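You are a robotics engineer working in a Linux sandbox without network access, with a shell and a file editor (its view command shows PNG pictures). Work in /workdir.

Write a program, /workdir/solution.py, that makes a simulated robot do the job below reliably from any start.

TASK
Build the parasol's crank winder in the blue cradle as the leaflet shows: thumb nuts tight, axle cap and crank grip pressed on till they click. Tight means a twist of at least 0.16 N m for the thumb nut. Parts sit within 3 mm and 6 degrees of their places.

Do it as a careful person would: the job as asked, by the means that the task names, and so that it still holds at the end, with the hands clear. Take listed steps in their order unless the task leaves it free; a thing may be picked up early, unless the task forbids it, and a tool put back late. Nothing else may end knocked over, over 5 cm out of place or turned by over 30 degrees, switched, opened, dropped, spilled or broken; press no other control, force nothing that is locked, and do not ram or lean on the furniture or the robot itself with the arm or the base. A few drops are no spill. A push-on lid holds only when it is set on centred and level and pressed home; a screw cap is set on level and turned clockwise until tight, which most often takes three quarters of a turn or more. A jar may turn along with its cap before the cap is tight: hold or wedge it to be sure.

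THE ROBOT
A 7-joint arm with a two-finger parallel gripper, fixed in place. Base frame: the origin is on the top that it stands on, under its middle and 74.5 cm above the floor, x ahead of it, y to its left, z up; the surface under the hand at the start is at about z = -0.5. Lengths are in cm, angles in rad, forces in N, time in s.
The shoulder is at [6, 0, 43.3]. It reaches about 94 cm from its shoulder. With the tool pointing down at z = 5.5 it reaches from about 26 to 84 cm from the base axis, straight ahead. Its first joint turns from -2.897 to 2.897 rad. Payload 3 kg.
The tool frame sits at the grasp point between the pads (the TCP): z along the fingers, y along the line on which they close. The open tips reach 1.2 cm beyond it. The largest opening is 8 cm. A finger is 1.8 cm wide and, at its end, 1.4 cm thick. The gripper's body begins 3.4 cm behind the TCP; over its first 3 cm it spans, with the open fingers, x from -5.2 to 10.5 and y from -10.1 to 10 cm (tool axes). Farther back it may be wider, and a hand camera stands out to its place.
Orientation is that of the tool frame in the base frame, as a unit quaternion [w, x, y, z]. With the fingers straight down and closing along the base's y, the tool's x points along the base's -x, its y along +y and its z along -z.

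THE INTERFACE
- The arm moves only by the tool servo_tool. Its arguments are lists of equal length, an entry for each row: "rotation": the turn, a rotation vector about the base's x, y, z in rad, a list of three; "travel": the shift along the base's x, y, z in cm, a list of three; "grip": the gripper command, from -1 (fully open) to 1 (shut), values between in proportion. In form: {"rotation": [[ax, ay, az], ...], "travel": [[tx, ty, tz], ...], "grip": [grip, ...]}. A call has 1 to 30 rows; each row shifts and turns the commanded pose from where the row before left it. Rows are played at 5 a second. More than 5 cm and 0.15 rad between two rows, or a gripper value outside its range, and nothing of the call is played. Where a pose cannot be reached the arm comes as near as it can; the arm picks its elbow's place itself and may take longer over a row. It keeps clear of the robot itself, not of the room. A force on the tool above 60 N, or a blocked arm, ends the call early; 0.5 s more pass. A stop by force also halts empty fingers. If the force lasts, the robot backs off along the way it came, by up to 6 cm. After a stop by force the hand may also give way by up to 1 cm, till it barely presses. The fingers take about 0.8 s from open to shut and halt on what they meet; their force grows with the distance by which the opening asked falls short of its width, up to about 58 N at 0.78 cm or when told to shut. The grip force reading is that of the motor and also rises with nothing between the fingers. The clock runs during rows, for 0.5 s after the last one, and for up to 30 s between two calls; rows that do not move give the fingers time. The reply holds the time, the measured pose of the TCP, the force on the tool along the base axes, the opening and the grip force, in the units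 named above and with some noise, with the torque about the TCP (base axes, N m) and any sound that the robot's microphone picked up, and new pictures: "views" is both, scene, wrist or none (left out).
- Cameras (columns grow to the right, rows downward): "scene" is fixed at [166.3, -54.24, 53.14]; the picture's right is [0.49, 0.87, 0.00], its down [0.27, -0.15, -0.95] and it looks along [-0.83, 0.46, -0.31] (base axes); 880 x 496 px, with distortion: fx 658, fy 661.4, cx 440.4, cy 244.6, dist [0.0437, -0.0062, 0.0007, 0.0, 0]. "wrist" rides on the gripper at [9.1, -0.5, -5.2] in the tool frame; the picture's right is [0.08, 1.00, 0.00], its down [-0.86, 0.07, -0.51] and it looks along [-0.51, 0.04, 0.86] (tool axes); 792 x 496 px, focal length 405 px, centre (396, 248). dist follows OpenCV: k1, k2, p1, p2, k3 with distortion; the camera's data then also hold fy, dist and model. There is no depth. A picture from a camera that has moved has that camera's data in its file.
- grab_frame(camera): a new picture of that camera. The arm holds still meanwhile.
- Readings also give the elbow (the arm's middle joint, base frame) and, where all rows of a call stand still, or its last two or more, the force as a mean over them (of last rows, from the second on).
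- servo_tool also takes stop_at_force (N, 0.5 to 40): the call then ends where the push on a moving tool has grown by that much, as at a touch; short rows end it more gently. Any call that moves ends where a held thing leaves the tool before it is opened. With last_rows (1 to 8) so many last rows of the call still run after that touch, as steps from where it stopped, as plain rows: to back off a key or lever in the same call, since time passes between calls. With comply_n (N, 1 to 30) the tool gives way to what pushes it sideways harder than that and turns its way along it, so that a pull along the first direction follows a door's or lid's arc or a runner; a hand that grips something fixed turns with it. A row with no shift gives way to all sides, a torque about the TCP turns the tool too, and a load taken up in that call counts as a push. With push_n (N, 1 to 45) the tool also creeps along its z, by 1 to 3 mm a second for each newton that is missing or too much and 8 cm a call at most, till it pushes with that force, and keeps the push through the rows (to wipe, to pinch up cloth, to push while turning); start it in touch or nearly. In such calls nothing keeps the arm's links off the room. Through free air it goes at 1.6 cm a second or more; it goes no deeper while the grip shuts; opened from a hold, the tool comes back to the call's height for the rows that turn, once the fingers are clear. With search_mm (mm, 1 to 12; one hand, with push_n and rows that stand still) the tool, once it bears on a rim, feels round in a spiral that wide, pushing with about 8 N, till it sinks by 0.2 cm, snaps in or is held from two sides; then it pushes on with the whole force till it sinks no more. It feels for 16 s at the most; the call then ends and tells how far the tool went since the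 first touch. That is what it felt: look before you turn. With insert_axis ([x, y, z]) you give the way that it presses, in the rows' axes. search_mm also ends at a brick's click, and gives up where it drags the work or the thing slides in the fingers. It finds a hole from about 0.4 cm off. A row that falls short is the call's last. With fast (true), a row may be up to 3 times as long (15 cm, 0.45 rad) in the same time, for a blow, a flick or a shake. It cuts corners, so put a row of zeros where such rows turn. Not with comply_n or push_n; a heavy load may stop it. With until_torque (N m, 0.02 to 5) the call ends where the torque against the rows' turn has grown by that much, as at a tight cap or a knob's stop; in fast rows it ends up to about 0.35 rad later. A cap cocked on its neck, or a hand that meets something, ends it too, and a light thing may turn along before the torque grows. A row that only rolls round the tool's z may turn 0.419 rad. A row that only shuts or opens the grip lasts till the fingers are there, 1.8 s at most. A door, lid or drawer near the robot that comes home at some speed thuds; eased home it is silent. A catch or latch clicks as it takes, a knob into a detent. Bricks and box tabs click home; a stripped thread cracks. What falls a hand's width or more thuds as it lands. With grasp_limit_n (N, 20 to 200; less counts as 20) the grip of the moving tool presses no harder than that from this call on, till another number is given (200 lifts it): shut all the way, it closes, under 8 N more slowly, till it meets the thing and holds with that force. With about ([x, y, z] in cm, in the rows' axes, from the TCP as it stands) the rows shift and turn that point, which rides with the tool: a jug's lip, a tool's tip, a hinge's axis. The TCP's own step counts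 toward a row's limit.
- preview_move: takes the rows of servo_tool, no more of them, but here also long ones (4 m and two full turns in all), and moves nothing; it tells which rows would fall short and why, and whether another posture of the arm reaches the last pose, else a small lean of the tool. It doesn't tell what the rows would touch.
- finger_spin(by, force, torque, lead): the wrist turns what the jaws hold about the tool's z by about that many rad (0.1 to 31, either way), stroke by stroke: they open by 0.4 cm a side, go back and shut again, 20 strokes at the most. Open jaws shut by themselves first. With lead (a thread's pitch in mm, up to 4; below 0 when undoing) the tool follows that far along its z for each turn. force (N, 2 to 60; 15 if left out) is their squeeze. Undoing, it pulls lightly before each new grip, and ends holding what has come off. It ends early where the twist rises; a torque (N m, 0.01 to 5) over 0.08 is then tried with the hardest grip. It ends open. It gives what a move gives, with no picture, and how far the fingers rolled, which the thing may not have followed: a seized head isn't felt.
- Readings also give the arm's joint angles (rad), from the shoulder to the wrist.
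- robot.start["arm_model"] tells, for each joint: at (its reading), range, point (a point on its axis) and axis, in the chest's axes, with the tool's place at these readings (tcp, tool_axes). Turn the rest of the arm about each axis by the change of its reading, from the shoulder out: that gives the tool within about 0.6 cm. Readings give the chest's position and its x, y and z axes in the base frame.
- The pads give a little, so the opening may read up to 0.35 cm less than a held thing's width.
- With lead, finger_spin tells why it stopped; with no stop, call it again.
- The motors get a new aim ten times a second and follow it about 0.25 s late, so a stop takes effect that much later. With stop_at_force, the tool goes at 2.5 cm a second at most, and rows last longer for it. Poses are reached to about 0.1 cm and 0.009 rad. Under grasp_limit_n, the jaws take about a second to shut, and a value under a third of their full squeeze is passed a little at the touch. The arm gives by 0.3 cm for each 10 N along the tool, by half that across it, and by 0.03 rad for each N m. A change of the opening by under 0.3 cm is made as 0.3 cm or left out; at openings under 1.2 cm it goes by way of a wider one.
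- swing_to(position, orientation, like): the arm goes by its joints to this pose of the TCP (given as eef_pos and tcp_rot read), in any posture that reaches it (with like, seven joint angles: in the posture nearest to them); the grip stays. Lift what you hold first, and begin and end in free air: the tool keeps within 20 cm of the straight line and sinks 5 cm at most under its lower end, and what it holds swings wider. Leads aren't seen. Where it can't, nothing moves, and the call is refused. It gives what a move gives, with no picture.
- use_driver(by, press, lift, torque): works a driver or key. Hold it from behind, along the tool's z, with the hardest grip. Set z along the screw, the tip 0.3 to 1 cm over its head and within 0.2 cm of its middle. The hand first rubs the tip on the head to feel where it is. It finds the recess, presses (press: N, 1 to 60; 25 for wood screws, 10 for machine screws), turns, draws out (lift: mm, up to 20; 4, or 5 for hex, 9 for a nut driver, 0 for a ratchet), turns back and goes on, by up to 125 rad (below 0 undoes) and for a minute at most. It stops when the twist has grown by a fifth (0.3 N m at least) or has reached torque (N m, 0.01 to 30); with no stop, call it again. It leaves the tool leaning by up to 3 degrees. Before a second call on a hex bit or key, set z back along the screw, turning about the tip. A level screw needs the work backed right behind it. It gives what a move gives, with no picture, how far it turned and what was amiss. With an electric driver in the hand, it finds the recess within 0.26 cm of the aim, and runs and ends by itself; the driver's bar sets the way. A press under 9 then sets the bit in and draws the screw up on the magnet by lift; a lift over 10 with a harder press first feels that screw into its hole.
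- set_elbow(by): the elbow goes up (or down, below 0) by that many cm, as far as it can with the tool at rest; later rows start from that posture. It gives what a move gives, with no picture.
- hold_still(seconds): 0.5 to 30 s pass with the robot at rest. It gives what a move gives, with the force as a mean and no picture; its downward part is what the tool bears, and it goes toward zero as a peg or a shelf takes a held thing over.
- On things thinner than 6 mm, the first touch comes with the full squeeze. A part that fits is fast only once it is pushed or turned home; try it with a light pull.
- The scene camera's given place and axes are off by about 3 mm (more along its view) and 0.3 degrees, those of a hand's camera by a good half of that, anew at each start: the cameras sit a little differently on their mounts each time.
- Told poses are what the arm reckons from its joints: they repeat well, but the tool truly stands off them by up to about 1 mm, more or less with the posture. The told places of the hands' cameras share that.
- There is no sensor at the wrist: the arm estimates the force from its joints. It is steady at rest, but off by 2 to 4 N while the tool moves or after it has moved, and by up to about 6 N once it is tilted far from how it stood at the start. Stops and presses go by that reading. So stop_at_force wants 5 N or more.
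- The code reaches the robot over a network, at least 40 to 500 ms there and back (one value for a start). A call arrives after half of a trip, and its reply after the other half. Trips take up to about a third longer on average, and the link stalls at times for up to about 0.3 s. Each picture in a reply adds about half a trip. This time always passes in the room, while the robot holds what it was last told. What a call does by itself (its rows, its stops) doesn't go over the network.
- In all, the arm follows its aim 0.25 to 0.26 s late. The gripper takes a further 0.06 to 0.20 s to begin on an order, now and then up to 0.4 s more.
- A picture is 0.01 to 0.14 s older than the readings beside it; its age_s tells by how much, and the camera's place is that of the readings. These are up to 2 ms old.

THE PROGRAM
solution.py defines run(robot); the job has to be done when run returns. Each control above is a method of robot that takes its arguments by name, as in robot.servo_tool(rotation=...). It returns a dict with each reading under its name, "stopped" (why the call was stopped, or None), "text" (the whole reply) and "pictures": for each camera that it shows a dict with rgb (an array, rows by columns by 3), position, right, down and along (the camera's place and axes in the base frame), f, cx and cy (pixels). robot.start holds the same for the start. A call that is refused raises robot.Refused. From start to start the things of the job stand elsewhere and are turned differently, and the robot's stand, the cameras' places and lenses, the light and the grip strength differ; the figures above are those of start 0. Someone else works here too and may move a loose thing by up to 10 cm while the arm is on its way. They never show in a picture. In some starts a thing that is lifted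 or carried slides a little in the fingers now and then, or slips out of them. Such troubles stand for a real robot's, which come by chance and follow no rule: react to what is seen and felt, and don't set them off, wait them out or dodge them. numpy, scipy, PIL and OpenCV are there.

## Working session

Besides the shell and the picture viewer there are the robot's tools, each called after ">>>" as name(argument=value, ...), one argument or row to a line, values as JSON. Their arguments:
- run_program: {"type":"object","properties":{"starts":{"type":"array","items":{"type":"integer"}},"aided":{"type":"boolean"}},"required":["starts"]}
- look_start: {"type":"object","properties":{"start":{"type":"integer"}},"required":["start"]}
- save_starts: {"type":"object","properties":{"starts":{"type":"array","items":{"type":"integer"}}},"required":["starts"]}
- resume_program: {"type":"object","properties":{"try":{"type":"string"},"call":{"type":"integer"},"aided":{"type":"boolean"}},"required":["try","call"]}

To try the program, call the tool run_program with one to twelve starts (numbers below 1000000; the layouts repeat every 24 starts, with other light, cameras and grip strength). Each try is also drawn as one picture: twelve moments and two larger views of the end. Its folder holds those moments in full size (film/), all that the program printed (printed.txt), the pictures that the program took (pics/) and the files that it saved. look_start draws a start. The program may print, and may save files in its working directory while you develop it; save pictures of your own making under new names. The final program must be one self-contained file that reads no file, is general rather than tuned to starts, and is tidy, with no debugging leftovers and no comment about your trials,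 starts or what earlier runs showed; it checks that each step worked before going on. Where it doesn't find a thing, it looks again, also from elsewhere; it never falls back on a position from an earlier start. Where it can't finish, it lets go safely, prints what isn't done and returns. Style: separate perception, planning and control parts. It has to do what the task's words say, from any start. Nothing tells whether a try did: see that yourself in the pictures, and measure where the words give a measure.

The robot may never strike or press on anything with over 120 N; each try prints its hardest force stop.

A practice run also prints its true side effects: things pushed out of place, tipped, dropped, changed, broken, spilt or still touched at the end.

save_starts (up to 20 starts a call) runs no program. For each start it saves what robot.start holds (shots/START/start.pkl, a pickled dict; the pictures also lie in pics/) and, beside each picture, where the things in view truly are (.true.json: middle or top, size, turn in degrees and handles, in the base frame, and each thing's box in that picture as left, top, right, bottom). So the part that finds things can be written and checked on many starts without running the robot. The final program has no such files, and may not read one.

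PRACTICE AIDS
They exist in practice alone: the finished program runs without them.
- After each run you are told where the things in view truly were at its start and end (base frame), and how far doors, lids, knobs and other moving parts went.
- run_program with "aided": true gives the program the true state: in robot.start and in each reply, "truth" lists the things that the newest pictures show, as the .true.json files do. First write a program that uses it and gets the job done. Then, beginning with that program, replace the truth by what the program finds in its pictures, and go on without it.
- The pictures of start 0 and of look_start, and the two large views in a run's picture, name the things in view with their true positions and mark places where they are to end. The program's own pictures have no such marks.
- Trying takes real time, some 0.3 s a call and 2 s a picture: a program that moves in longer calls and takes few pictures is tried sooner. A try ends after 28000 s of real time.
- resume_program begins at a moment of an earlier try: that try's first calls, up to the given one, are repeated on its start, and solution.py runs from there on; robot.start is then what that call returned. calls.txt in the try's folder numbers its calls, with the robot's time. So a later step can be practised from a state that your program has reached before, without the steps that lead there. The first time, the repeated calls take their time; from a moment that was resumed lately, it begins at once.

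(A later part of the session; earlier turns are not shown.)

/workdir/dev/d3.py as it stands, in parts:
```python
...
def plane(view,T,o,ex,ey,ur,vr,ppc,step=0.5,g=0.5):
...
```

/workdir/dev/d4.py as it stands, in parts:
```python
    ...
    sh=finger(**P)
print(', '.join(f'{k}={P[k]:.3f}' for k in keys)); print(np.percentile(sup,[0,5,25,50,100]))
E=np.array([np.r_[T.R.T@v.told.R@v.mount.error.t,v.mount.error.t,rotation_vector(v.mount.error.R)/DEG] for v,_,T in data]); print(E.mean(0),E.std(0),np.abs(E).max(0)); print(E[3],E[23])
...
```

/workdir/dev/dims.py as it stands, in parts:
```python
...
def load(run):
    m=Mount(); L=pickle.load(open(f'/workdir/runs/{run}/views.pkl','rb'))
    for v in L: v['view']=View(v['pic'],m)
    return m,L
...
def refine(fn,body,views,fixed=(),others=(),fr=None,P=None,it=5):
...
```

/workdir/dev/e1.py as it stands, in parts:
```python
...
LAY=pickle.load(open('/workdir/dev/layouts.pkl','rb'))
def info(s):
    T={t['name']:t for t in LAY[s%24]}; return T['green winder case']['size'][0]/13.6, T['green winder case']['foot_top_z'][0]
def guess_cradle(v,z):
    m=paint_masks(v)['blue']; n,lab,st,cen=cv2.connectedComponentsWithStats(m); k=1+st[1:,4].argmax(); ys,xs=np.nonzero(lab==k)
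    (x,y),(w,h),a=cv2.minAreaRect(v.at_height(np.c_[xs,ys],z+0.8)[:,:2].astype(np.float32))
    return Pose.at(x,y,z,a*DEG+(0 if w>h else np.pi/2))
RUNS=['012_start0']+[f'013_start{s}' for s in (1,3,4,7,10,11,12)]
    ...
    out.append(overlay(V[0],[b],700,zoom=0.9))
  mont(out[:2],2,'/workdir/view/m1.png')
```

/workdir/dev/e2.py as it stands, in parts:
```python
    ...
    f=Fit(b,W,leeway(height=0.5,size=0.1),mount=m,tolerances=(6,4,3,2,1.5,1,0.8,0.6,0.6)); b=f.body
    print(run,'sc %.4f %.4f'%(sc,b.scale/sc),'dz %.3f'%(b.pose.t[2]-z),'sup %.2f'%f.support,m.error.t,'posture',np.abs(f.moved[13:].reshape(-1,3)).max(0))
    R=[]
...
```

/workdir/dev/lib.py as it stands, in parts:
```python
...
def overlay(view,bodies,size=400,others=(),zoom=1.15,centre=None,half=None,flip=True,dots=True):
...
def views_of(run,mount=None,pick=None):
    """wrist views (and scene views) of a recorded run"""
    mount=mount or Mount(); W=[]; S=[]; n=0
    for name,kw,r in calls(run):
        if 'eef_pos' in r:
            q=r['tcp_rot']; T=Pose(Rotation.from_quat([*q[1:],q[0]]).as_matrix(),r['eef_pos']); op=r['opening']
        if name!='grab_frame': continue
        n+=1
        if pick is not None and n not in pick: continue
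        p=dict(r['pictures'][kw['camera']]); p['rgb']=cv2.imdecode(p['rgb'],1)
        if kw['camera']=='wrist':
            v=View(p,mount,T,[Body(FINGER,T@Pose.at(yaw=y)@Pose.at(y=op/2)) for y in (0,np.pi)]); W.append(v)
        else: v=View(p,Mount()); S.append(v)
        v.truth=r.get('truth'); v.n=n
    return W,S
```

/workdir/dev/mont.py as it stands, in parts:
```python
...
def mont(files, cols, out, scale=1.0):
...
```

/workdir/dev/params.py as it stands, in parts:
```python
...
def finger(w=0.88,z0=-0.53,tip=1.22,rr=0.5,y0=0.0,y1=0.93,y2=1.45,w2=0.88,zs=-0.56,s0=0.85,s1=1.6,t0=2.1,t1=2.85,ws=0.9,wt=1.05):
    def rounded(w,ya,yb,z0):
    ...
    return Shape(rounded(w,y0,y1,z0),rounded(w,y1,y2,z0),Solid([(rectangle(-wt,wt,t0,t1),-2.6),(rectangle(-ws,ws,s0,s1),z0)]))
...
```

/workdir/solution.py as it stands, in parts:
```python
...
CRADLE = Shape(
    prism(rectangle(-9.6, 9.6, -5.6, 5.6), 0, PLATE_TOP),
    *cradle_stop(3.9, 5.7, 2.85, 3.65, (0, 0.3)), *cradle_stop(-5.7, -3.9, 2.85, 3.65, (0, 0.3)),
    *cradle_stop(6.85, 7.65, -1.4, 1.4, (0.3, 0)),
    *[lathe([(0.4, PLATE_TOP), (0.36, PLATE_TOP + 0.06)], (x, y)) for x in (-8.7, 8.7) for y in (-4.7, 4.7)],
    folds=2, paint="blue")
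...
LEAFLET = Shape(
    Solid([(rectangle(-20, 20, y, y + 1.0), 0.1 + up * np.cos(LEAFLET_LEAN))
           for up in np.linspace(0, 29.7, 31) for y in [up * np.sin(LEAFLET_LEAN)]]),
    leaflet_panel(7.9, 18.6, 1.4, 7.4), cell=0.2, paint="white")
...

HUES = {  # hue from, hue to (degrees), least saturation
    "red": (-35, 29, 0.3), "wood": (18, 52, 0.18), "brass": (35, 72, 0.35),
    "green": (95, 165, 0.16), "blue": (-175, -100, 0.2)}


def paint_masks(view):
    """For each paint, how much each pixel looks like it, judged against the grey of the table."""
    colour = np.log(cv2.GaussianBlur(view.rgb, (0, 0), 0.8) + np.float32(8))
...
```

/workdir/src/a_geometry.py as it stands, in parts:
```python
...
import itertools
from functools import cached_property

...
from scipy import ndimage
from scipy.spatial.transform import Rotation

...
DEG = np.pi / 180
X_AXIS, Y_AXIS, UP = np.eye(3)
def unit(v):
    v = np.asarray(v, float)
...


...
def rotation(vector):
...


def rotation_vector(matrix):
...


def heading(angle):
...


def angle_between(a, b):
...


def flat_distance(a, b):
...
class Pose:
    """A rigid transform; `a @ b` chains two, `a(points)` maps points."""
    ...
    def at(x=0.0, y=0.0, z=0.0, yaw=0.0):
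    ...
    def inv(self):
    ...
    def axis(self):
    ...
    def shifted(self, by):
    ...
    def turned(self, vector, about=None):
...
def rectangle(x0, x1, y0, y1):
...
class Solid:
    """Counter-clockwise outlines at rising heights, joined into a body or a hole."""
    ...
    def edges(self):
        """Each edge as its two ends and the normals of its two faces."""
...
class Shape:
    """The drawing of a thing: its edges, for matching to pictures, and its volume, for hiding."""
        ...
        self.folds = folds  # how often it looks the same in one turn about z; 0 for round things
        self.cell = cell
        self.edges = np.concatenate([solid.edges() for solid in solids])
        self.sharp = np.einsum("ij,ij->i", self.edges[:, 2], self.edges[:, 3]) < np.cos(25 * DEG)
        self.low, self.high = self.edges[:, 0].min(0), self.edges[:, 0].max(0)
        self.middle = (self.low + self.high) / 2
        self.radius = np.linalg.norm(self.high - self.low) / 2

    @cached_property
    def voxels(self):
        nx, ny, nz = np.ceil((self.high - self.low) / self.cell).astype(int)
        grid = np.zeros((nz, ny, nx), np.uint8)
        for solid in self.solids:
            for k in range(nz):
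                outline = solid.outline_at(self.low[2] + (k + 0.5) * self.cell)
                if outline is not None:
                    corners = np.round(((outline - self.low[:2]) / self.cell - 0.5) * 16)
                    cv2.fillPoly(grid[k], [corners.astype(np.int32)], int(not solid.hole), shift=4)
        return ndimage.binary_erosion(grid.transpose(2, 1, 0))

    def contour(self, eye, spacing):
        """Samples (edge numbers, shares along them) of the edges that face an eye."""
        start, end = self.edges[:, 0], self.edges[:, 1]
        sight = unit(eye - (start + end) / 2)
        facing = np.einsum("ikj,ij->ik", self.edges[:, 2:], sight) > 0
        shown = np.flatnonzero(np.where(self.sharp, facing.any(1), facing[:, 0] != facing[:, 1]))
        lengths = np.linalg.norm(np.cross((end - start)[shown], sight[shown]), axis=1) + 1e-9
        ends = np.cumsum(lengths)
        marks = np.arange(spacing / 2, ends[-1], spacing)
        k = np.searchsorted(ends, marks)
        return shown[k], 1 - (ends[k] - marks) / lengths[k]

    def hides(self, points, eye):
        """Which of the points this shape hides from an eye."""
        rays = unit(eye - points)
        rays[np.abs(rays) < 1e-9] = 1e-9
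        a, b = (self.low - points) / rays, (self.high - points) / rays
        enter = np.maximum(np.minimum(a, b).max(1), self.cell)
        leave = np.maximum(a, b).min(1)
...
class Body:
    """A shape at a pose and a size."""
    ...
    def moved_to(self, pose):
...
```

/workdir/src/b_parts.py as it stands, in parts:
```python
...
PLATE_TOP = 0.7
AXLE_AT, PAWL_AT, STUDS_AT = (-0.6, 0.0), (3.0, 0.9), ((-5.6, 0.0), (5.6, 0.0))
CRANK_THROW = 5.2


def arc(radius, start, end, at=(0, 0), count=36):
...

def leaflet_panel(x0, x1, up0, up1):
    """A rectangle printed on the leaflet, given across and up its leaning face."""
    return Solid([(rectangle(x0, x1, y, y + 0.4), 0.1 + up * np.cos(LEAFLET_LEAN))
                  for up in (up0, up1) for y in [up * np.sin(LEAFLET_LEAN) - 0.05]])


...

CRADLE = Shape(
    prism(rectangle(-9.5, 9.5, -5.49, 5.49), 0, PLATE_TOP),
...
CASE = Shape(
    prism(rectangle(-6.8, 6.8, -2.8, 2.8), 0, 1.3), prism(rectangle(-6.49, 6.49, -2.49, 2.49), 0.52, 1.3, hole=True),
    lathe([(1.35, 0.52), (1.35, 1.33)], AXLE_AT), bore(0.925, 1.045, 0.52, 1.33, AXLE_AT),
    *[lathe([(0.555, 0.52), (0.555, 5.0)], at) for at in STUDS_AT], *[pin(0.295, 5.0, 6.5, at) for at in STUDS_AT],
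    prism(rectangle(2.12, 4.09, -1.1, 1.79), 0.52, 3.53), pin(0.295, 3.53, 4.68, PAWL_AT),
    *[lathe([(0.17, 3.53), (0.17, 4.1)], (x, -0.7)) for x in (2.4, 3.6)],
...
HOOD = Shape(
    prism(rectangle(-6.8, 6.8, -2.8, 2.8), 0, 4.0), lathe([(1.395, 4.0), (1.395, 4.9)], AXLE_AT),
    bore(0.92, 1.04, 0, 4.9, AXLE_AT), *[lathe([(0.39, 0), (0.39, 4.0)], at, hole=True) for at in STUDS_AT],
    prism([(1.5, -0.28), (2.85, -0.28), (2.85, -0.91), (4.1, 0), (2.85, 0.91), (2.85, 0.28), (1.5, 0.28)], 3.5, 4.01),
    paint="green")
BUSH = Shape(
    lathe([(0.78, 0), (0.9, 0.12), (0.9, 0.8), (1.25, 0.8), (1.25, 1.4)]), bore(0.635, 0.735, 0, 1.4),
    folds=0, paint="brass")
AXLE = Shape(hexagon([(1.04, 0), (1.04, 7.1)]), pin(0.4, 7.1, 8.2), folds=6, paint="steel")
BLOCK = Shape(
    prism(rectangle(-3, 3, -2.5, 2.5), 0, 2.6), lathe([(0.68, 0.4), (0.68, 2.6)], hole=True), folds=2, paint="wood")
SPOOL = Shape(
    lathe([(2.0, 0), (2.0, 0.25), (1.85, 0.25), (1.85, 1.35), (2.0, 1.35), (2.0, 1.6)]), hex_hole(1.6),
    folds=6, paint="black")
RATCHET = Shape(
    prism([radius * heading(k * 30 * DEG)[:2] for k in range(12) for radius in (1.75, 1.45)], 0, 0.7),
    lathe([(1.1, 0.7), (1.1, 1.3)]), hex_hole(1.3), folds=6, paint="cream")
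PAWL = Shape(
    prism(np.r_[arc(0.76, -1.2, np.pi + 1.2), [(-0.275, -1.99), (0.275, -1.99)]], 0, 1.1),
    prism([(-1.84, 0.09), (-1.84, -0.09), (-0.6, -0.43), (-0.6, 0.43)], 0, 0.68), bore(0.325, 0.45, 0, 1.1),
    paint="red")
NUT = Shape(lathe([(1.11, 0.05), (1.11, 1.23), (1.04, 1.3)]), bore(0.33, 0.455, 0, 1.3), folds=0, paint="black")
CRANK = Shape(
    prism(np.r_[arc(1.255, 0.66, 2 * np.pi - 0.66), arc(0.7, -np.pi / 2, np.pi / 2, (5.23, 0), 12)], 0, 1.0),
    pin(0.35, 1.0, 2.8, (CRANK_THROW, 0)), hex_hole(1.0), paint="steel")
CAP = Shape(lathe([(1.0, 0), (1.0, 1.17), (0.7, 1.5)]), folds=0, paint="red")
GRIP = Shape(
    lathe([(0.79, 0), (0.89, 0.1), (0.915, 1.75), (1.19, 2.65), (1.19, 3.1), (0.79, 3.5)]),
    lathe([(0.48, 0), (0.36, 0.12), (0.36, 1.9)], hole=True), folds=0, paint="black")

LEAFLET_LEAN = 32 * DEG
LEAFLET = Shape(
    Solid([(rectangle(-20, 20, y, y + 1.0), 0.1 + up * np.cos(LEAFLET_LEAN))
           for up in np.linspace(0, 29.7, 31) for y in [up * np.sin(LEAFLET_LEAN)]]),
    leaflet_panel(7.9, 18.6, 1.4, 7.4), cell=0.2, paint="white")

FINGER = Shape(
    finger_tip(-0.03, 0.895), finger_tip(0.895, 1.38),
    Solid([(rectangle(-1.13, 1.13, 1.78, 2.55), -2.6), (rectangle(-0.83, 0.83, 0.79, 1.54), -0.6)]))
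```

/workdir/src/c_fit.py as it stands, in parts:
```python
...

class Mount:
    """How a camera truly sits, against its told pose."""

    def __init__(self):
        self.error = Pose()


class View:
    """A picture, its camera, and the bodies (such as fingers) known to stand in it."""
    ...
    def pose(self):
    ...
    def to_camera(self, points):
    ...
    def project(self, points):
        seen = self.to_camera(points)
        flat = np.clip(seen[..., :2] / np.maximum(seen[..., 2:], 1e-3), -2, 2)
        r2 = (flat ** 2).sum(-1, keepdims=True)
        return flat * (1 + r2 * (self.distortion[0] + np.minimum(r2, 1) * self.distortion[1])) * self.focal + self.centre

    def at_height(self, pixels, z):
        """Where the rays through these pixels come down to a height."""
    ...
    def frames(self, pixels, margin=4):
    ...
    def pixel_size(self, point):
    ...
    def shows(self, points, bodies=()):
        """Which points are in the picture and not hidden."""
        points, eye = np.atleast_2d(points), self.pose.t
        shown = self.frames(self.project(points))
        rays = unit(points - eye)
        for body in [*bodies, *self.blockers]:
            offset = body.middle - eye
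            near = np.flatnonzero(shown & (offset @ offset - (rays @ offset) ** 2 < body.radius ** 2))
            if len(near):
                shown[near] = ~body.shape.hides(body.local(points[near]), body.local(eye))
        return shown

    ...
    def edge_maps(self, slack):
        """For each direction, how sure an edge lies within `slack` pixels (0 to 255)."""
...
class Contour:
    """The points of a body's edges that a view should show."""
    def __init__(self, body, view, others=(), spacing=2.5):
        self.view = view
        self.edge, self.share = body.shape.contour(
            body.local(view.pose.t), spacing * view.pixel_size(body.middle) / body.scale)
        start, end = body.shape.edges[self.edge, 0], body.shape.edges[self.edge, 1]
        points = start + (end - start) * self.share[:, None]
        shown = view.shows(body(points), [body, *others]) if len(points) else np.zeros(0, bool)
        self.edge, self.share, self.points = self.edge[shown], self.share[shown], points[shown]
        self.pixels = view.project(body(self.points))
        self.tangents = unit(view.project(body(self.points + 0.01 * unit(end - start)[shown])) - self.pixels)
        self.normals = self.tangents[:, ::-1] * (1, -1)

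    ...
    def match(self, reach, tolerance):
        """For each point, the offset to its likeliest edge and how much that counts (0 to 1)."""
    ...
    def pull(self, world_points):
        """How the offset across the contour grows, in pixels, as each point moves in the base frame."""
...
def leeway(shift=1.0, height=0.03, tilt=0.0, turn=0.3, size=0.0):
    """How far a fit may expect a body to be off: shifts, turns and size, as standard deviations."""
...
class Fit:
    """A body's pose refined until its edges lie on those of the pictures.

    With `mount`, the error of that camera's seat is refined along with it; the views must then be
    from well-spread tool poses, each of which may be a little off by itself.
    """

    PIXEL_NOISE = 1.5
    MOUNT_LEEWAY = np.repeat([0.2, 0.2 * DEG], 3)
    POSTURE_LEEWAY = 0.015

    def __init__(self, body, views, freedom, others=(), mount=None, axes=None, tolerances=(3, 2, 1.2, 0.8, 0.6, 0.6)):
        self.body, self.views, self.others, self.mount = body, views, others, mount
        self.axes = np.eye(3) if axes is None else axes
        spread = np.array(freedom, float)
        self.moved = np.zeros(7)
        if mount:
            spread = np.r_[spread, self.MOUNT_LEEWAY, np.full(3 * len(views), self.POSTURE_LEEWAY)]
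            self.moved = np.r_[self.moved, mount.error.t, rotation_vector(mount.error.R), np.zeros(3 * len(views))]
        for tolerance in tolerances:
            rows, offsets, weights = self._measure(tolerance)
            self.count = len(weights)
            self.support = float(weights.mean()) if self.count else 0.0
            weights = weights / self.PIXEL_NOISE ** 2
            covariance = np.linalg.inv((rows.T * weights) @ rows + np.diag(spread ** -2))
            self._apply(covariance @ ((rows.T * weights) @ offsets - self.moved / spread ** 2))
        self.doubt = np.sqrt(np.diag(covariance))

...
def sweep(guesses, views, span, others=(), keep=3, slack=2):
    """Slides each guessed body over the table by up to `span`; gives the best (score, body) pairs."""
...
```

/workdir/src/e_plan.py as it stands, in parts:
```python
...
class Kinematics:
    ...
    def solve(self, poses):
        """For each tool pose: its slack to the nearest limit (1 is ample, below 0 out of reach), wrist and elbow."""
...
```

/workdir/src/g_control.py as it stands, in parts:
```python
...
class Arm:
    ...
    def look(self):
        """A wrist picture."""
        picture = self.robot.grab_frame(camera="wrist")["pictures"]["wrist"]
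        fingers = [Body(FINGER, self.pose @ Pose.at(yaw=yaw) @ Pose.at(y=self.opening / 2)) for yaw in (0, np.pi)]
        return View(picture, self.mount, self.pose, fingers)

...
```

```bash
cd /workdir && cat > dev/e3.py <<'EOF'
from e1 import *
data=[]; M={}
for run in RUNS:
    s=int(run.split('start')[1]); sc,z=info(s); W,S=views_of(run,Mount(),range(3,12)); V=W[3:9]; best=None
    for dz in (-0.3,0,0.3):
        m=Mount(); m.error=Pose(t=(-0.16,-0.16,-0.1))
        for v in W: v.mount=m
        b=Body(CRADLE,guess_cradle(V[0],z+dz),sc)
        b=sweep([b.moved_to(b.pose.turned(UP*a*DEG)) for a in (-2,-1,0,1,2)],V,0.8)[0][1]
        f=Fit(b,W,leeway(height=0.5,size=0.1),mount=m,tolerances=(3,2,1.5,1,0.8,0.6,0.6))
        if best is None or f.support>best.support: best=f
    m=best.mount; b=best.body
    for v in W: v.mount=m
    m.error=m.error@Pose(t=V[0].pose.R.T@(UP*(z-b.pose.t[2])))
    print(run,'sc %.4f %.4f'%(sc,b.scale/sc),'dz %.3f'%(b.pose.t[2]-z),'sup %.2f'%best.support,m.error.t,rotation_vector(m.error.R)/DEG)
    M[run]=(m.error.R,m.error.t,b.pose.R,b.pose.t*(1,1,0)+UP*z,b.scale)
    for v in V[:4]:
        data.append((v,[f.pose for f in v.blockers],RUNS.index(run))); v.blockers=[]; v._edge_maps={}
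pickle.dump(M,open('/workdir/dev/mounts.pkl','wb'))
P={k:v.default for k,v in inspect.signature(finger).parameters.items()}; P.update(w=0.865,w2=0.865,z0=-0.6,tip=1.16,y0=-0.03,y1=0.895,y2=1.38,s0=0.79,s1=1.54,t0=1.78,t1=2.55,ws=.83,wt=1.13); keys=[k for k in P if k not in('w2','zs')]
sh=finger(**P); off0=np.zeros((8,3))
for tol in (3,2,2,1.5,1,0.8,0.7,0.6,0.6):
    D=[(finger(**{**P,k:P[k]+1e-3}).edges-sh.edges)/1e-3 for k in keys]; n=len(keys)
    H=np.zeros((n+24,)*2); g=np.zeros(len(H)); sup=[]
    for v,poses,j in data:
        idx=np.r_[np.arange(n),n+3*j+np.arange(3)]
        for p in poses:
            b=Body(sh,p.shifted(v.tool.R@off0[j])); c=Contour(b,v)
            if len(c)<5: continue
            off,w=c.match(2*tol+2,tol); pts=b(c.points); pull=c.pull(pts)
            A=np.c_[np.array([(((d[c.edge,0]*(1-c.share[:,None])+d[c.edge,1]*c.share[:,None])@p.R.T)*pull).sum(1) for d in D]).T,pull@v.tool.R]
            H[np.ix_(idx,idx)]+=(A.T*w)@A/4; g[idx]+=(A.T*w)@off/4; sup.append(w.mean())
    k=np.arange(n,n+24); H[k,k]+=0.02**-2; g[k]-=off0.ravel()/0.02**2
    H[np.arange(n),np.arange(n)]+=100
    x=np.linalg.solve(H,g)
    for q,k in enumerate(keys): P[k]+=x[q]
    off0+=x[n:].reshape(-1,3); sh=finger(**P)
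print(', '.join(f'{k}={P[k]:.3f}' for k in keys)); print(np.mean(sup)); print(off0)
mont([overlay(v,[Body(sh,p[k%2].shifted(v.tool.R@off0[j]))],330,zoom=0.6,centre=p[k%2]([0,0.8,0])) for k,(v,p,j) in enumerate(data[::4])],4,'/workdir/view/m1.png')
EOF
cd dev && time python3 e3.py
```

```text
012_start0 sc 1.0000 1.0026 dz 0.226 sup 0.73 [-0.201 -0.278  0.08 ] [-0.14   0.026 -0.152]
013_start1 sc 1.0735 1.0009 dz 0.160 sup 0.71 [-0.172 -0.235  0.044] [-0.025 -0.075 -0.055]
013_start3 sc 1.0000 1.0058 dz -0.077 sup 0.75 [-0.308 -0.097 -0.299] [0.007 0.026 0.198]
013_start4 sc 1.0662 0.9988 dz -0.023 sup 0.71 [-0.137 -0.169 -0.094] [-0.021  0.029 -0.144]
013_start7 sc 1.0662 0.9955 dz -0.072 sup 0.71 [-0.086 -0.204 -0.221] [ 0.035  0.166 -0.051]
013_start10 sc 0.9926 0.9957 dz -0.132 sup 0.72 [-0.17  -0.154 -0.264] [ 0.1    0.036 -0.103]
013_start11 sc 0.9265 1.0010 dz 0.297 sup 0.74 [-0.197 -0.264  0.265] [-0.157 -0.126 -0.08 ]
013_start12 sc 1.0809 1.0015 dz -0.022 sup 0.76 [-0.102 -0.081 -0.079] [ 0.092  0.12  -0.122]
w=0.871, z0=-0.550, tip=1.208, rr=0.436, y0=0.026, y1=0.977, y2=1.473, s0=0.847, s1=1.595, t0=1.889, t1=2.692, ws=0.881, wt=1.133
0.415338873226211
[[-0.001 -0.002  0.023]
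 [ 0.021 -0.056  0.064]
 [ 0.01  -0.055 -0.056]
 [-0.009  0.029  0.034]
 [-0.017 -0.004  0.038]
 [-0.042 -0.036 -0.046]
 [ 0.011  0.024  0.001]
 [ 0.013 -0.003 -0.06 ]]
real	0m15.656s
user	0m26.354s
sys	0m0.372s
```

View /workdir/view/m1.png

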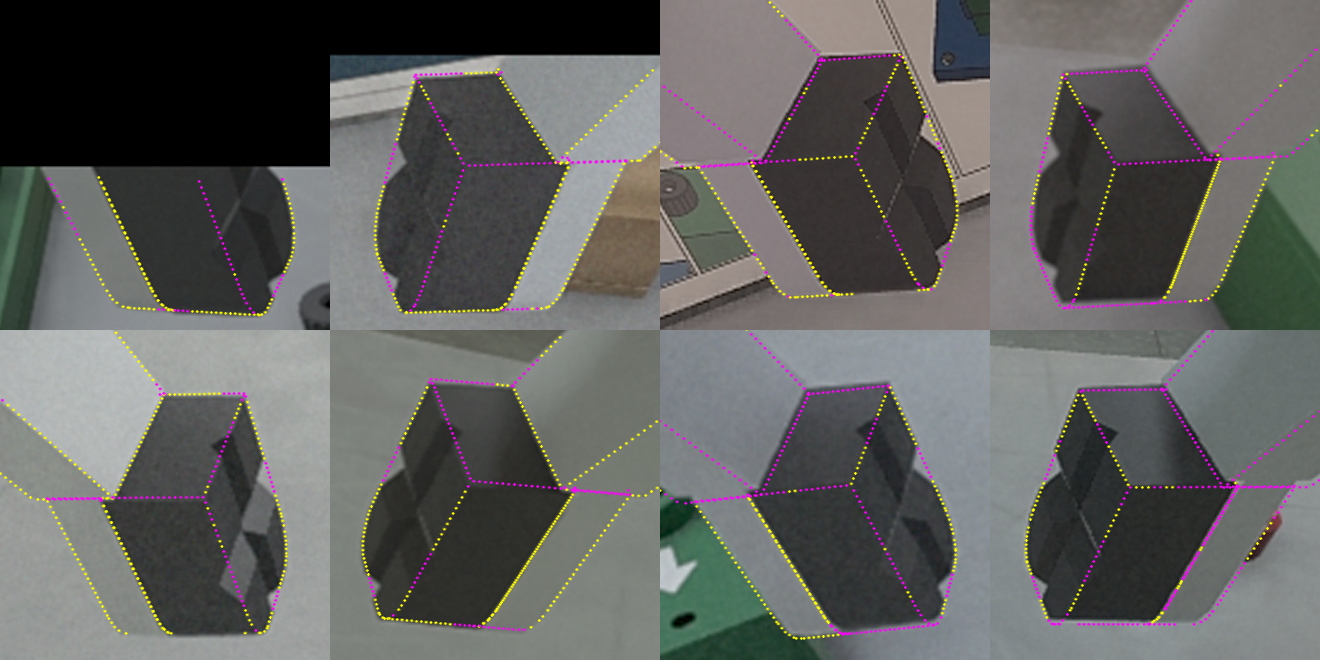

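```bash
cd /workdir && cat > dev/e4.py <<'EOF'
from e1 import *
from d3 import plane
M=pickle.load(open('/workdir/dev/mounts.pkl','rb'))
def leaflet(w=20.,top=29.7,z0=0.1,lean=32*DEG,x0=8.3,x1=19.0,u0=1.4,u1=7.4,x2=-4.,x3=7.):
    def face(x0,x1,u0,u1,d,t): return Solid([(rectangle(x0,x1,y,y+t),z0+up*np.cos(lean)) for up in (u0,u1) for y in [up*np.sin(lean)-d]])
    return Shape(face(-w,w,0,top,0,0.3),face(x0,x1,u0,u1,0.01,0.02),face(x2,x3,u0,u1,0.01,0.02),cell=0.2)
if __name__=='__main__':
  out=[]
  for run in RUNS[:4]:
    s=int(run.split('start')[1]); m=Mount(); m.error=Pose(*M[run][:2]); W,S=views_of(run,m,range(2,6))
    t=[t for t in LAY[s] if t['name']=='leaflet'][0]; sc=t['size'][0]/40; print(t['size'])
    lp=Pose.at(*t['centre'][:2],t['foot_top_z'][0],t['yaw']*DEG)@Pose.at(y=-t['size'][1]/2)
    b=Body(LEAFLET,lp,sc); v=max(W,key=lambda v:len(Contour(b,v)))
    out.append(plane(v,b,(0,0,0.1),X_AXIS,np.array([0,np.sin(32*DEG),np.cos(32*DEG)]),(-22,22),(-2,32),16,step=1,g=0.7)[::-1])
  mont(out[1:3],2,'/workdir/view/m1.png')
EOF
cd dev && time python3 e4.py
```

```text
[40.0, 18.4, 25.3]
[40.9, 18.8, 25.8]
[45.3, 20.8, 28.6]
[38.8, 17.8, 24.5]
real	0m0.943s
user	0m1.013s
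sys	0m0.120s
```

View /workdir/view/m1.png

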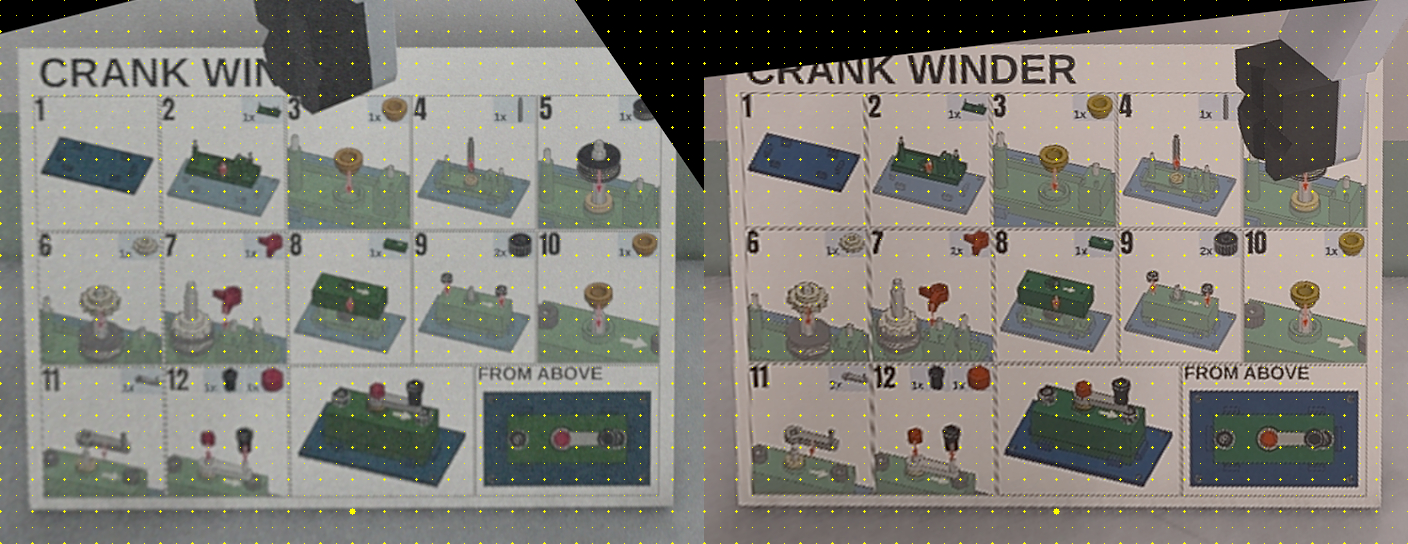

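```bash
cd /workdir && cat > dev/e5.py <<'EOF'
from e4 import *
def leaflet(w=20.,top=28.8,z0=0.15,lean=30*DEG,x0=8.2,x1=18.6,u0=1.5,u1=7.4,x2=9.7,x3=17.1,u2=2.9,u3=6.0):
    def face(x0,x1,u0,u1,d,t): return Solid([(rectangle(x0,x1,y,y+t),z0+up*np.cos(lean)) for up in (u0,u1) for y in [up*np.sin(lean)-d]])
    return Shape(face(-w,w,0,top,0,0.05),face(x0,x1,u0,u1,0.01,0.02),face(x2,x3,u2,u3,0.01,0.02),cell=0.2)
out=[]
for run in RUNS[:6]:
    s=int(run.split('start')[1]); m=Mount(); m.error=Pose(*M[run][:2]); W,S=views_of(run,m)
    t=[t for t in LAY[s] if t['name']=='leaflet'][0]; sc=t['size'][0]/40
    lp=Pose.at(*t['centre'][:2],t['foot_top_z'][0],t['yaw']*DEG)@Pose.at(y=-t['size'][1]/2)
    b=Body(leaflet(),lp,sc); V=sorted(W,key=lambda v:-len(Contour(b,v)))[:7]
    b=Fit(b,V,leeway(height=0.001),tolerances=(8,6,4,3)).body
    b,P=refine(leaflet,b,V,fixed=('z0',),fr=leeway(height=0.001),it=6); print((lp.inv@b.pose).t)
    out.append(overlay(V[0],[b],450,zoom=0.9))
mont(out[:3],3,'/workdir/view/m1.png')
EOF
cd dev && time python3 e5.py
```

```text
leaflet sup 0.81 [60.498 33.406 -0.17 ] yaw -2.0 w=20.050, top=28.660, lean=0.517, x0=8.210, x1=18.562, u0=1.313, u1=7.304, x2=9.706, x3=17.088, u2=2.814, u3=5.804
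[-0.084  0.097  0.33 ]
leaflet sup 0.80 [52.597 -8.209  0.102] yaw -149.7 w=20.010, top=28.635, lean=0.524, x0=8.158, x1=18.553, u0=1.346, u1=7.308, x2=9.676, x3=17.041, u2=2.825, u3=5.796
[0.028 0.042 0.302]
leaflet sup 0.42 [62.974  8.521 -0.495] yaw -127.6 w=19.941, top=28.851, lean=0.511, x0=7.989, x1=18.404, u0=1.463, u1=7.610, x2=9.541, x3=16.868, u2=3.052, u3=6.034
[0.229 0.522 0.005]
leaflet sup 0.91 [46.762 44.175 -0.665] yaw -0.6 w=20.088, top=28.715, lean=0.522, x0=8.234, x1=18.565, u0=1.401, u1=7.354, x2=9.717, x3=17.106, u2=2.889, u3=5.868
[ 0.018 -0.026  0.235]
leaflet sup 0.89 [14.1   45.479  0.229] yaw 60.6 w=20.049, top=28.637, lean=0.524, x0=8.222, x1=18.610, u0=1.302, u1=7.316, x2=9.729, x3=17.096, u2=2.819, u3=5.807
[-0.135 -0.058  0.329]
leaflet sup 0.91 [63.789 46.891 -0.116] yaw 6.2 w=20.057, top=28.708, lean=0.522, x0=8.250, x1=18.545, u0=1.343, u1=7.337, x2=9.724, x3=17.084, u2=2.856, u3=5.839
[-0.136  0.106  0.284]
real	0m8.025s
user	0m11.232s
sys	0m0.188s
```

```bash
cd /workdir && python3 - <<'EOF'
s=open('src/b_parts.py').read()
a=s.index("def leaflet_panel"); b=s.index("CRADLE = Shape(")
s=s[:a]+'''def leaflet_panel(x0, x1, up0, up1, proud=0.02, steps=2):
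    """A rectangle on the leaflet, given across and up its leaning face."""
    return Solid([(rectangle(x0, x1, y, y + 0.1), 0.45 + up * np.cos(LEAFLET_LEAN))
                  for up in np.linspace(up0, up1, steps) for y in [up * np.sin(LEAFLET_LEAN) - proud]])


@lru_cache(maxsize=8)
def jaws(opening):
    """The gripper's fingers at an opening, in the tool frame."""
    tip = [(0.875, -0.55)] + [(0.435 + 0.44 * np.cos(a), 0.77 + 0.44 * np.sin(a)) for a in np.arange(5) * 20 * DEG]
    pieces = [[(rectangle(-x, x, y0, y1), z) for x, z in tip] for y0, y1 in ((0.02, 0.975), (0.975, 1.47))]
    pieces.append([(rectangle(-1.13, 1.13, 1.89, 2.69), -2.6), (rectangle(-0.88, 0.88, 0.85, 1.6), -0.55)])
    return Shape(*[Solid([(side * (outline + (0, opening / 2)), z) for outline, z in piece])
                   for piece in pieces for side in (1, -1)])


'''+s[b:]
a=s.index("LEAFLET_LEAN = 32")
s=s[:a]+'''LEAFLET = Shape(
    leaflet_panel(-20.03, 20.03, 0, 28.65, proud=0, steps=30),
    leaflet_panel(8.2, 18.56, 1.33, 7.32), leaflet_panel(9.7, 17.08, 2.83, 5.81), cell=0.2)
'''
s=s.replace("CRANK_THROW = 5.2\n","CRANK_THROW = 5.2\nLEAFLET_LEAN = 30 * DEG\n").replace('paint="black")\n\nLEAFLET','paint="black")\nLEAFLET')
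open('src/b_parts.py','w').write(s)

s=open('src/a_geometry.py').read()
s=s.replace("from functools import cached_property","from functools import cached_property, lru_cache")
s=s.replace("from scipy.spatial.transform","from scipy.spatial import ConvexHull\nfrom scipy.spatial.transform")
s=s.replace('''    def contour(self, eye, spacing):''','''    @cached_property
    def bulk(self):
        """A few hundred points spread through the volume."""
        cells = np.argwhere(self.voxels)
        return self.low + (cells[::len(cells) // 400 + 1] + 0.5) * self.cell

    @cached_property
    def rests(self):
        """The poses in which it can lie on a table with its middle over the origin, the upright one first."""
        planes = ConvexHull(self.edges[:, 0]).equations
        normals, depths, weight = planes[:, :3], -planes[:, 3], self.bulk.mean(0)
        feet = weight + normals * (depths - normals @ weight)[:, None]
        stable = np.flatnonzero((feet @ normals.T - depths).max(1) < 0.01)
        rests, marks = [], []
        for k in stable[np.argsort(normals[stable, 2])]:
            x, y, z = normals[k]
            mark = np.hypot(x, y) * heading(self.folds * np.arctan2(y, x)) + z * UP
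            if all(angle_between(mark, other) > 12 * DEG for other in marks):
                turn = rotation(unit(np.cross(normals[k] + 1e-9, -UP)) * angle_between(normals[k], -UP))
                rests.append(Pose(turn, [*(-turn @ self.middle)[:2], depths[k]])), marks.append(mark)
        return rests

    def contour(self, eye, spacing):''')
open('src/a_geometry.py','w').write(s)

s=open('src/c_fit.py').read()
s=s.replace("for body in [*bodies, *self.blockers]:","for body in bodies:")
s=s.replace("shown = view.shows(body(points), [body, *others]) if len(points) else np.zeros(0, bool)",
"blockers = [blocker for blocker in view.blockers if blocker.shape is not body.shape]\n        shown = view.shows(body(points), [body, *others, *blockers]) if len(points) else np.zeros(0, bool)")
s=s.replace("MOUNT_LEEWAY = np.repeat([0.2, 0.2 * DEG], 3)","MOUNT_LEEWAY = np.repeat([0.05, 0.15 * DEG], 3)")
s=s.replace("""        self.moved = np.zeros(7)
        if mount:
            spread = np.r_[spread, self.MOUNT_LEEWAY, np.full(3 * len(views), self.POSTURE_LEEWAY)]
            self.moved = np.r_[self.moved, mount.error.t, rotation_vector(mount.error.R), np.zeros(3 * len(views))]
""","""        if mount:
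            spread = np.r_[spread, self.MOUNT_LEEWAY, np.full(3 * len(views), self.POSTURE_LEEWAY)]
        self.moved = np.zeros(len(spread))
""")
s=s.replace('''    @cached_property
    def gradients(self):''','''    def covered_by(self, bodies, margin=4):
        """A mask of the pixels that these bodies take up."""
        mask = np.zeros(self.rgb.shape[:2], np.uint8)
        for body in bodies:
            for solid in body.shape.solids:
                corners = body(solid.rings.reshape(-1, 3))
                corners = corners[self.to_camera(corners)[:, 2] > 1]
                if len(corners) > 2:
                    cv2.fillConvexPoly(mask, cv2.convexHull(np.round(self.project(corners)).astype(np.int32)), 1)
        return cv2.dilate(mask, np.ones((2 * margin + 1,) * 2, np.uint8))

    @cached_property
    def paints(self):
        """For each paint, how much each pixel looks like it (0 to 255), judged against the grey of the table."""
        colour = np.log(cv2.GaussianBlur(self.rgb, (0, 0), 0.8) + np.float32(8))
        tint = cv2.transform(colour, np.array([[1, -0.5, -0.5], [0, 0.866, -0.866], [1 / 3] * 3], np.float32))
        coarse = np.ascontiguousarray(tint[4::8, 4::8])
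        grey = np.zeros(2)
        for reach in (0.35, 0.2, 0.12):
            plain = np.linalg.norm(coarse[..., :2] - grey, axis=2) < reach
            grey = np.median(coarse[plain][:, :2], axis=0) if plain.any() else grey
        chroma = tint[..., :2] - grey.astype(np.float32)
        hue, saturation = np.arctan2(chroma[..., 1], chroma[..., 0]) / DEG, np.linalg.norm(chroma, axis=2)
        masks = {paint: (hue > low) & (hue < high) & (saturation > least) for paint, (low, high, least) in HUES.items()}
        lightness = tint[..., 2] - cv2.resize(ndimage.median_filter(coarse[..., 2], 17), tuple(self.size))
        masks["black"] = np.clip(-lightness / 0.25 - 0.4, 0, 1) * (saturation < 0.2)
        edgy = cv2.morphologyEx(self.edge_maps(2).max(0), cv2.MORPH_CLOSE, np.ones((11, 11), np.uint8))
        masks["pale"] = np.clip(edgy / 160, 0, 1) * (saturation < 0.25)
        return {paint: (255 * mask).astype(np.uint8) for paint, mask in masks.items()}

    @cached_property
    def gradients(self):''')
s=s.replace('''

class Mount:''','''
HUES = {  # hue from, hue to (degrees), least saturation
    "red": (-35, 29, 0.3), "wood": (18, 52, 0.18), "brass": (35, 72, 0.35),
    "green": (95, 165, 0.16), "blue": (-175, -100, 0.2)}


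class Mount:''',1)
s=s.replace("np.clip(seen[..., :2] / np.maximum(seen[..., 2:], 1e-3), -2, 2)","np.clip(seen[..., :2] / np.maximum(seen[..., 2:], 1e-3), -20, 20)")
open('src/c_fit.py','w').write(s)
s=open('src/b_parts.py').read().replace('"steel"','"pale"').replace('"cream"','"pale"'); open('src/b_parts.py','w').write(s)
s=open('src/g_control.py').read()
s=s.replace("""        fingers = [Body(FINGER, self.pose @ Pose.at(yaw=yaw) @ Pose.at(y=self.opening / 2)) for yaw in (0, np.pi)]
        return View(picture, self.mount, self.pose, fingers)""","""        return View(picture, self.mount, self.pose, [Body(jaws(round(self.opening, 1)), self.pose)])""")
open('src/g_control.py','w').write(s)
s=open('dev/lib.py').read().replace("[Body(FINGER,T@Pose.at(yaw=y)@Pose.at(y=op/2)) for y in (0,np.pi)]","[Body(jaws(round(op,1)),T)]"); open('dev/lib.py','w').write(s)
EOF
cat > src/d_find.py <<'EOF'
# ======================================================================================
# Perception: finding things on the table
# ======================================================================================


def best_fit(guesses, views, freedom, others=(), **options):
    return max((Fit(guess, views, freedom, others, **options) for guess in guesses), key=lambda fit: fit.support)


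def paint_share(body, views, others=()):
    """How much of what the views should show of a body has its paint."""
    points, values = body(body.shape.bulk), []
    for view in views:
        columns, rows = np.round(view.project(points[view.shows(points, [*others, *view.blockers])])).astype(int).T
        values.extend(view.paints[body.shape.paint][rows, columns] / 255)
    return float(np.mean(values)) if values else 0.0


def seat_camera(views, sideways):
    """Shifts the wrist camera's seat until the fingers show where they are; gives the shift (tool frame)."""
    across = (-0.3, 0, 0.3) if sideways else (0,)
    shifts = []
    for view in views:
        fingers = view.blockers[0]
        guesses = [fingers.moved_to(view.tool @ Pose(t=shift))
                   for shift in itertools.product(across, across, (-0.3, -0.15, 0, 0.15, 0.3))]
        fit = best_fit(guesses, [view], leeway(shift=0.3 if sideways else 0.03, height=0.3, turn=0),
                       axes=view.tool.R, tolerances=(5, 3, 2, 1, 0.7))
        shifts.append(-view.tool.inv(fit.body.pose.t))
    shift = np.median(shifts, axis=0)
    view.mount.error = view.mount.error @ Pose(t=view.pose.R.T @ view.tool.R @ shift)
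    return shift


def blue_patches(view, height):
    """The blue patches of a picture as rectangles at a height: pose, length and width, the largest first."""
    _, labels, stats, _ = cv2.connectedComponentsWithStats(view.paints["blue"])
    for k in np.argsort(-stats[1:, cv2.CC_STAT_AREA])[:5] + 1:
        points = view.at_height(np.argwhere(labels == k)[:, ::-1], height)
        (x, y), (a, b), angle = cv2.minAreaRect(points[:, :2].astype(np.float32))
        yield Pose.at(x, y, height - PLATE_TOP, (angle + 90 * (a < b)) * DEG), max(a, b), min(a, b)


def find_cradle(views, table=-0.5):
    """The cradle, which also gives the table's height and the size of all parts; None if it isn't seen."""
    size = CRADLE.high - CRADLE.low
    guesses = [Body(CRADLE, pose, length / size[0] - 0.01)
               for view in views for rise in (-0.6, 0, 0.6)
               for pose, length, width in blue_patches(view, table + rise + PLATE_TOP)
               if abs(length / size[0] - 1) < 0.2 and abs(width / size[1] - length / size[0]) < 0.12]
    if not guesses:
        return None
    guesses = [body for _, body in sweep(guesses, views, 0.6, keep=5)]
    fit = best_fit(guesses, views, leeway(height=1.0, size=0.05), tolerances=(4, 3, 2, 1.5, 1, 0.8))
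    return fit.body if fit.support > 0.3 else None


def calibrate(cradle, views):
    """Refines the wrist camera's seat and the cradle together, from views all round it."""
    cradle = Fit(cradle, views, leeway(height=0.5, size=0.05), mount=views[0].mount).body
    shift = seat_camera(views, sideways=False)
    return Fit(cradle.moved_to(cradle.pose.shifted(-UP * shift[2])), views, leeway(height=0.5, size=0.05),
               mount=views[0].mount, tolerances=(1, 0.6, 0.6))


def find_leaflet(views, cradle):
    """The leaflet, which stands facing one long side of the cradle; None if it isn't seen."""
    guesses = [Body(LEAFLET, cradle.pose @ Pose.at(yaw=side + yaw) @ Pose.at(x, y), size)
               for side in (0, np.pi) for yaw in np.arange(-18, 19, 4) * DEG
               for x in (-9, -3, 3, 9) for y in (16, 22) for size in (0.95, 1.02, 1.09, 1.16)]
    guesses = [body for _, body in sweep(guesses, views, 4, keep=8, slack=5)]
    fit = best_fit(guesses, views, leeway(shift=3, size=0.1), tolerances=(8, 6, 4, 3, 2, 1.5, 1))
    return fit if fit.support > 0.35 else None


class Search:
    """Finds loose things in a set of views: paint tells where to look, edges tell what lies there."""

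    CELL = 0.25

    def __init__(self, views, known, table, scale, centre, reach):
        self.views, self.known, self.table, self.scale = views, list(known), table, scale
        marks = np.arange(-reach, reach, self.CELL)
        self.grid = np.stack(np.meshgrid(centre[0] + marks, centre[1] + marks, [table + 0.6]), -1)[:, :, 0]
        self.pixels = [view.project(self.grid).astype(np.float32) for view in views]
        self.weights = [np.float32(np.minimum(40 / np.linalg.norm(self.grid - view.pose.t, axis=2), 1.5) ** 3)
                        for view in views]

    def spots(self, shape, count):
        """The places, best first, where most views show the shape's paint."""
        votes, weights = 0, 0.15
        for view, pixels, weight in zip(self.views, self.pixels, self.weights):
            free = 1 - view.covered_by([*self.known, *view.blockers])
            weight = weight * cv2.remap(free, pixels, None, cv2.INTER_NEAREST)
            votes += weight * cv2.remap(view.paints[shape.paint], pixels, None, cv2.INTER_LINEAR) / 255
            weights += weight
        width = min(shape.high[:2] - shape.low[:2]) / self.CELL
        votes = cv2.GaussianBlur(votes / weights, (0, 0), 0.3 * width) - 0.6 * cv2.GaussianBlur(votes / weights, (0, 0), width)
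        peaks = (votes == ndimage.maximum_filter(votes, int(1.5 * width))) & (votes > 0.08)
        return self.grid[peaks][np.argsort(-votes[peaks])[:count]]

    def examine(self, shape, spot, rests):
        """How well the shape fits at a spot, and the body that fits best."""
        views = [view for view in self.views if view.shows(spot, [*self.known, *view.blockers])[0]
                 and view.frames(view.project(spot), 0.6 * shape.radius / view.pixel_size(spot))]
        views = sorted(views, key=lambda view: view.pixel_size(spot))[:4]
        if not views:
            return 0.0, None
        guesses = []
        for rest in rests:
            folds = shape.folds if abs(rest.axis[2]) > 0.99 else 1
            count = int(np.clip(18 * shape.radius, 24, 90) / folds) if folds else 1
            guesses += [Body(shape, Pose.at(*spot[:2], self.table, 2 * np.pi * k / count / max(folds, 1))
                             @ Pose(rest.R, rest.t * self.scale), self.scale) for k in range(count)]
        near = [body for body in self.known if flat_distance(body.middle, spot) < body.radius + 8]
        guesses = [body for _, body in sweep(guesses, views, 0.6 + 0.45 * shape.radius, near, keep=4)]
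        fit = best_fit(guesses, views, leeway(height=0.05, tilt=0.01), near)
        return fit.support * min(1.0, paint_share(fit.body, views, near) / 0.5), fit.body

    def find(self, shape, least=0.3, sure=0.55):
        """The best match for a shape that overlaps nothing known, or None; it is known from then on."""
        best, found = least, None
        spots = self.spots(shape, 8)
        for rests in (shape.rests[:1], shape.rests[1:]):
            for spot in spots:
                if best < sure:
                    score, body = self.examine(shape, spot, rests)
                    if score > best:
                        best, found = score, body
        self.known += [found] if found else []
        self.score = best
        return found
EOF
cat > dev/e6.py <<'EOF'
from e1 import *
NAMES={'green winder case':CASE,'green hood':HOOD,'wooden axle block':BLOCK,'brass bush':BUSH,'red axle cap':CAP,'red pawl':PAWL,'cord spool':SPOOL,'crank grip':GRIP,'thumb nut':NUT,'ratchet wheel':RATCHET,'crank arm':CRANK,'hex axle':AXLE}
if __name__=='__main__':
  for n,sh in NAMES.items(): print(n,[(round(angle_between(r.axis,UP)/DEG)) for r in sh.rests])
  M=pickle.load(open('/workdir/dev/mounts.pkl','rb')); O={}
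  for run in RUNS+[f'013_start{s}' for s in (2,5,6,8,9)]:
    s=int(run.split('start')[1]); sc,z=info(s); m=Mount(); W,S=views_of(run,m,range(1,12)); t0=time.time()
    seat_camera(W[:4],True); t1=time.time()
    c=find_cradle(W[1:4]); t2=time.time(); msg='%s rough dz %.2f sc %.3f'%(run,c.pose.t[2]-z,c.scale/sc)
    if run in M:
        msg+=' m %s'%(m.error.t-M[run][1])
    lf=find_leaflet(W[1:4]+S,c); t3=time.time()
    t=[t for t in LAY[s] if t['name']=='leaflet']
    if t and lf:
        t=t[0]; lp=Pose.at(*t['centre'][:2],t['foot_top_z'][0],t['yaw']*DEG)@Pose.at(y=-t['size'][1]/2); msg+=' leaf %.2f %s'%(lf.support,(lp.inv@lf.body.pose).t[:2])
    else: msg+=' leaf %s'%(lf and lf.support)
    if run in M:
        c=find_cradle(W[4:10],c.pose.t[2]); f=calibrate(c,W[1:10]); c=f.body
        msg+=' fine %.2f dz %.2f sc %.4f m %s'%(f.support,c.pose.t[2]-z,c.scale/sc,m.error.t-M[run][1])
        O[run]=[(m.error.R,m.error.t),(c.pose.R,c.pose.t),c.scale,(lf.body.pose.R,lf.body.pose.t),lf.body.scale]
    print(msg,'t %.1f %.1f %.1f %.1f'%(t1-t0,t2-t1,t3-t2,time.time()-t3))
  pickle.dump(O,open('/workdir/dev/calib.pkl','wb'))
EOF
cd dev && export OMP_NUM_THREADS=1 OPENBLAS_NUM_THREADS=1; time python3 e6.py
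```

```text
green winder case [0, 90, 90, 90, 90, 114, 116, 180]
green hood [0, 90, 90, 90, 90, 147, 147, 180]
wooden axle block [0, 90, 90, 180]
brass bush [0, 45, 63, 90, 180]
red axle cap [0, 90, 132, 180]
red pawl [0, 90, 90, 90, 90, 90, 90, 180]
cord spool [0, 90, 90, 90, 90, 90, 90, 90, 90, 180]
crank grip [0, 83, 135, 180]
thumb nut [0, 90, 180]
ratchet wheel [0, 90, 90, 180]
crank arm [0, 90, 90, 90, 90, 102, 144, 149, 155, 158, 163]
hex axle [0, 90, 180]
012_start0 rough dz 0.75 sc 0.986 m [ 0.021  0.035 -0.018] leaf 0.80 [-0.439 -0.27 ] fine 0.73 dz 0.01 sc 1.0027 m [-0.003  0.005 -0.005] t 5.0 0.7 3.4 4.3
013_start1 rough dz 0.57 sc 0.991 m [ 0.027  0.032 -0.065] leaf 0.76 [-0.039 -0.089] fine 0.71 dz 0.07 sc 1.0011 m [ 0.006  0.045 -0.058] t 7.4 0.8 3.5 5.1
013_start3 rough dz -0.93 sc 1.024 m [ 0.051 -0.017  0.098] leaf 0.78 [0.074 0.301] fine 0.72 dz -0.08 sc 1.0058 m [ 0.022 -0.028  0.078] t 8.4 0.8 3.7 5.1
013_start4 rough dz 0.63 sc 0.986 m [-0.017  0.015 -0.062] leaf 0.76 [-0.069 -0.375] fine 0.71 dz 0.05 sc 0.9989 m [-0.004  0.027 -0.042] t 7.8 0.8 3.5 4.8
013_start7 rough dz -0.02 sc 0.996 m [ 0.041  0.016 -0.058] leaf 0.83 [-0.029 -0.117] fine 0.71 dz 0.05 sc 0.9953 m [-0.001  0.026 -0.046] t 7.4 0.8 3.7 4.9
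013_start10 rough dz -1.02 sc 1.020 m [ 0.035 -0.045  0.057] leaf 0.72 [0.364 0.434] fine 0.72 dz -0.05 sc 0.9959 m [ 0.004 -0.03   0.042] t 6.7 0.7 3.3 4.5
013_start11 rough dz 0.78 sc 0.985 m [-0.052  0.054 -0.008] leaf 0.63 [-0.286  0.192] fine 0.73 dz 0.00 sc 1.0009 m [-0.004  0.003  0.003] t 6.5 0.6 3.5 4.0
013_start12 rough dz -0.77 sc 1.019 m [ 0.016 -0.049  0.073] leaf 0.81 [0.2   0.112] fine 0.76 dz -0.08 sc 1.0016 m [-0.006 -0.038  0.07 ] t 8.0 0.7 3.5 4.8
013_start2 rough dz -0.70 sc 1.021 leaf 0.79 [0.026 0.309] t 7.0 0.7 3.7 0.0
013_start5 rough dz -0.77 sc 1.013 leaf 0.78 [-0.084  0.061] t 7.8 0.8 3.5 0.0
013_start6 rough dz 1.85 sc 0.961 leaf 0.51 [-0.022  0.002] t 7.7 0.7 3.8 0.0
013_start8 rough dz 0.65 sc 0.988 leaf 0.81 [-0.212  0.132] t 5.7 0.7 3.5 0.0
013_start9 rough dz 1.00 sc 0.980 leaf 0.76 [-0.418 -0.452] t 6.9 0.7 3.5 0.0
real	3m7.708s
user	3m0.069s
sys	0m1.185s
```

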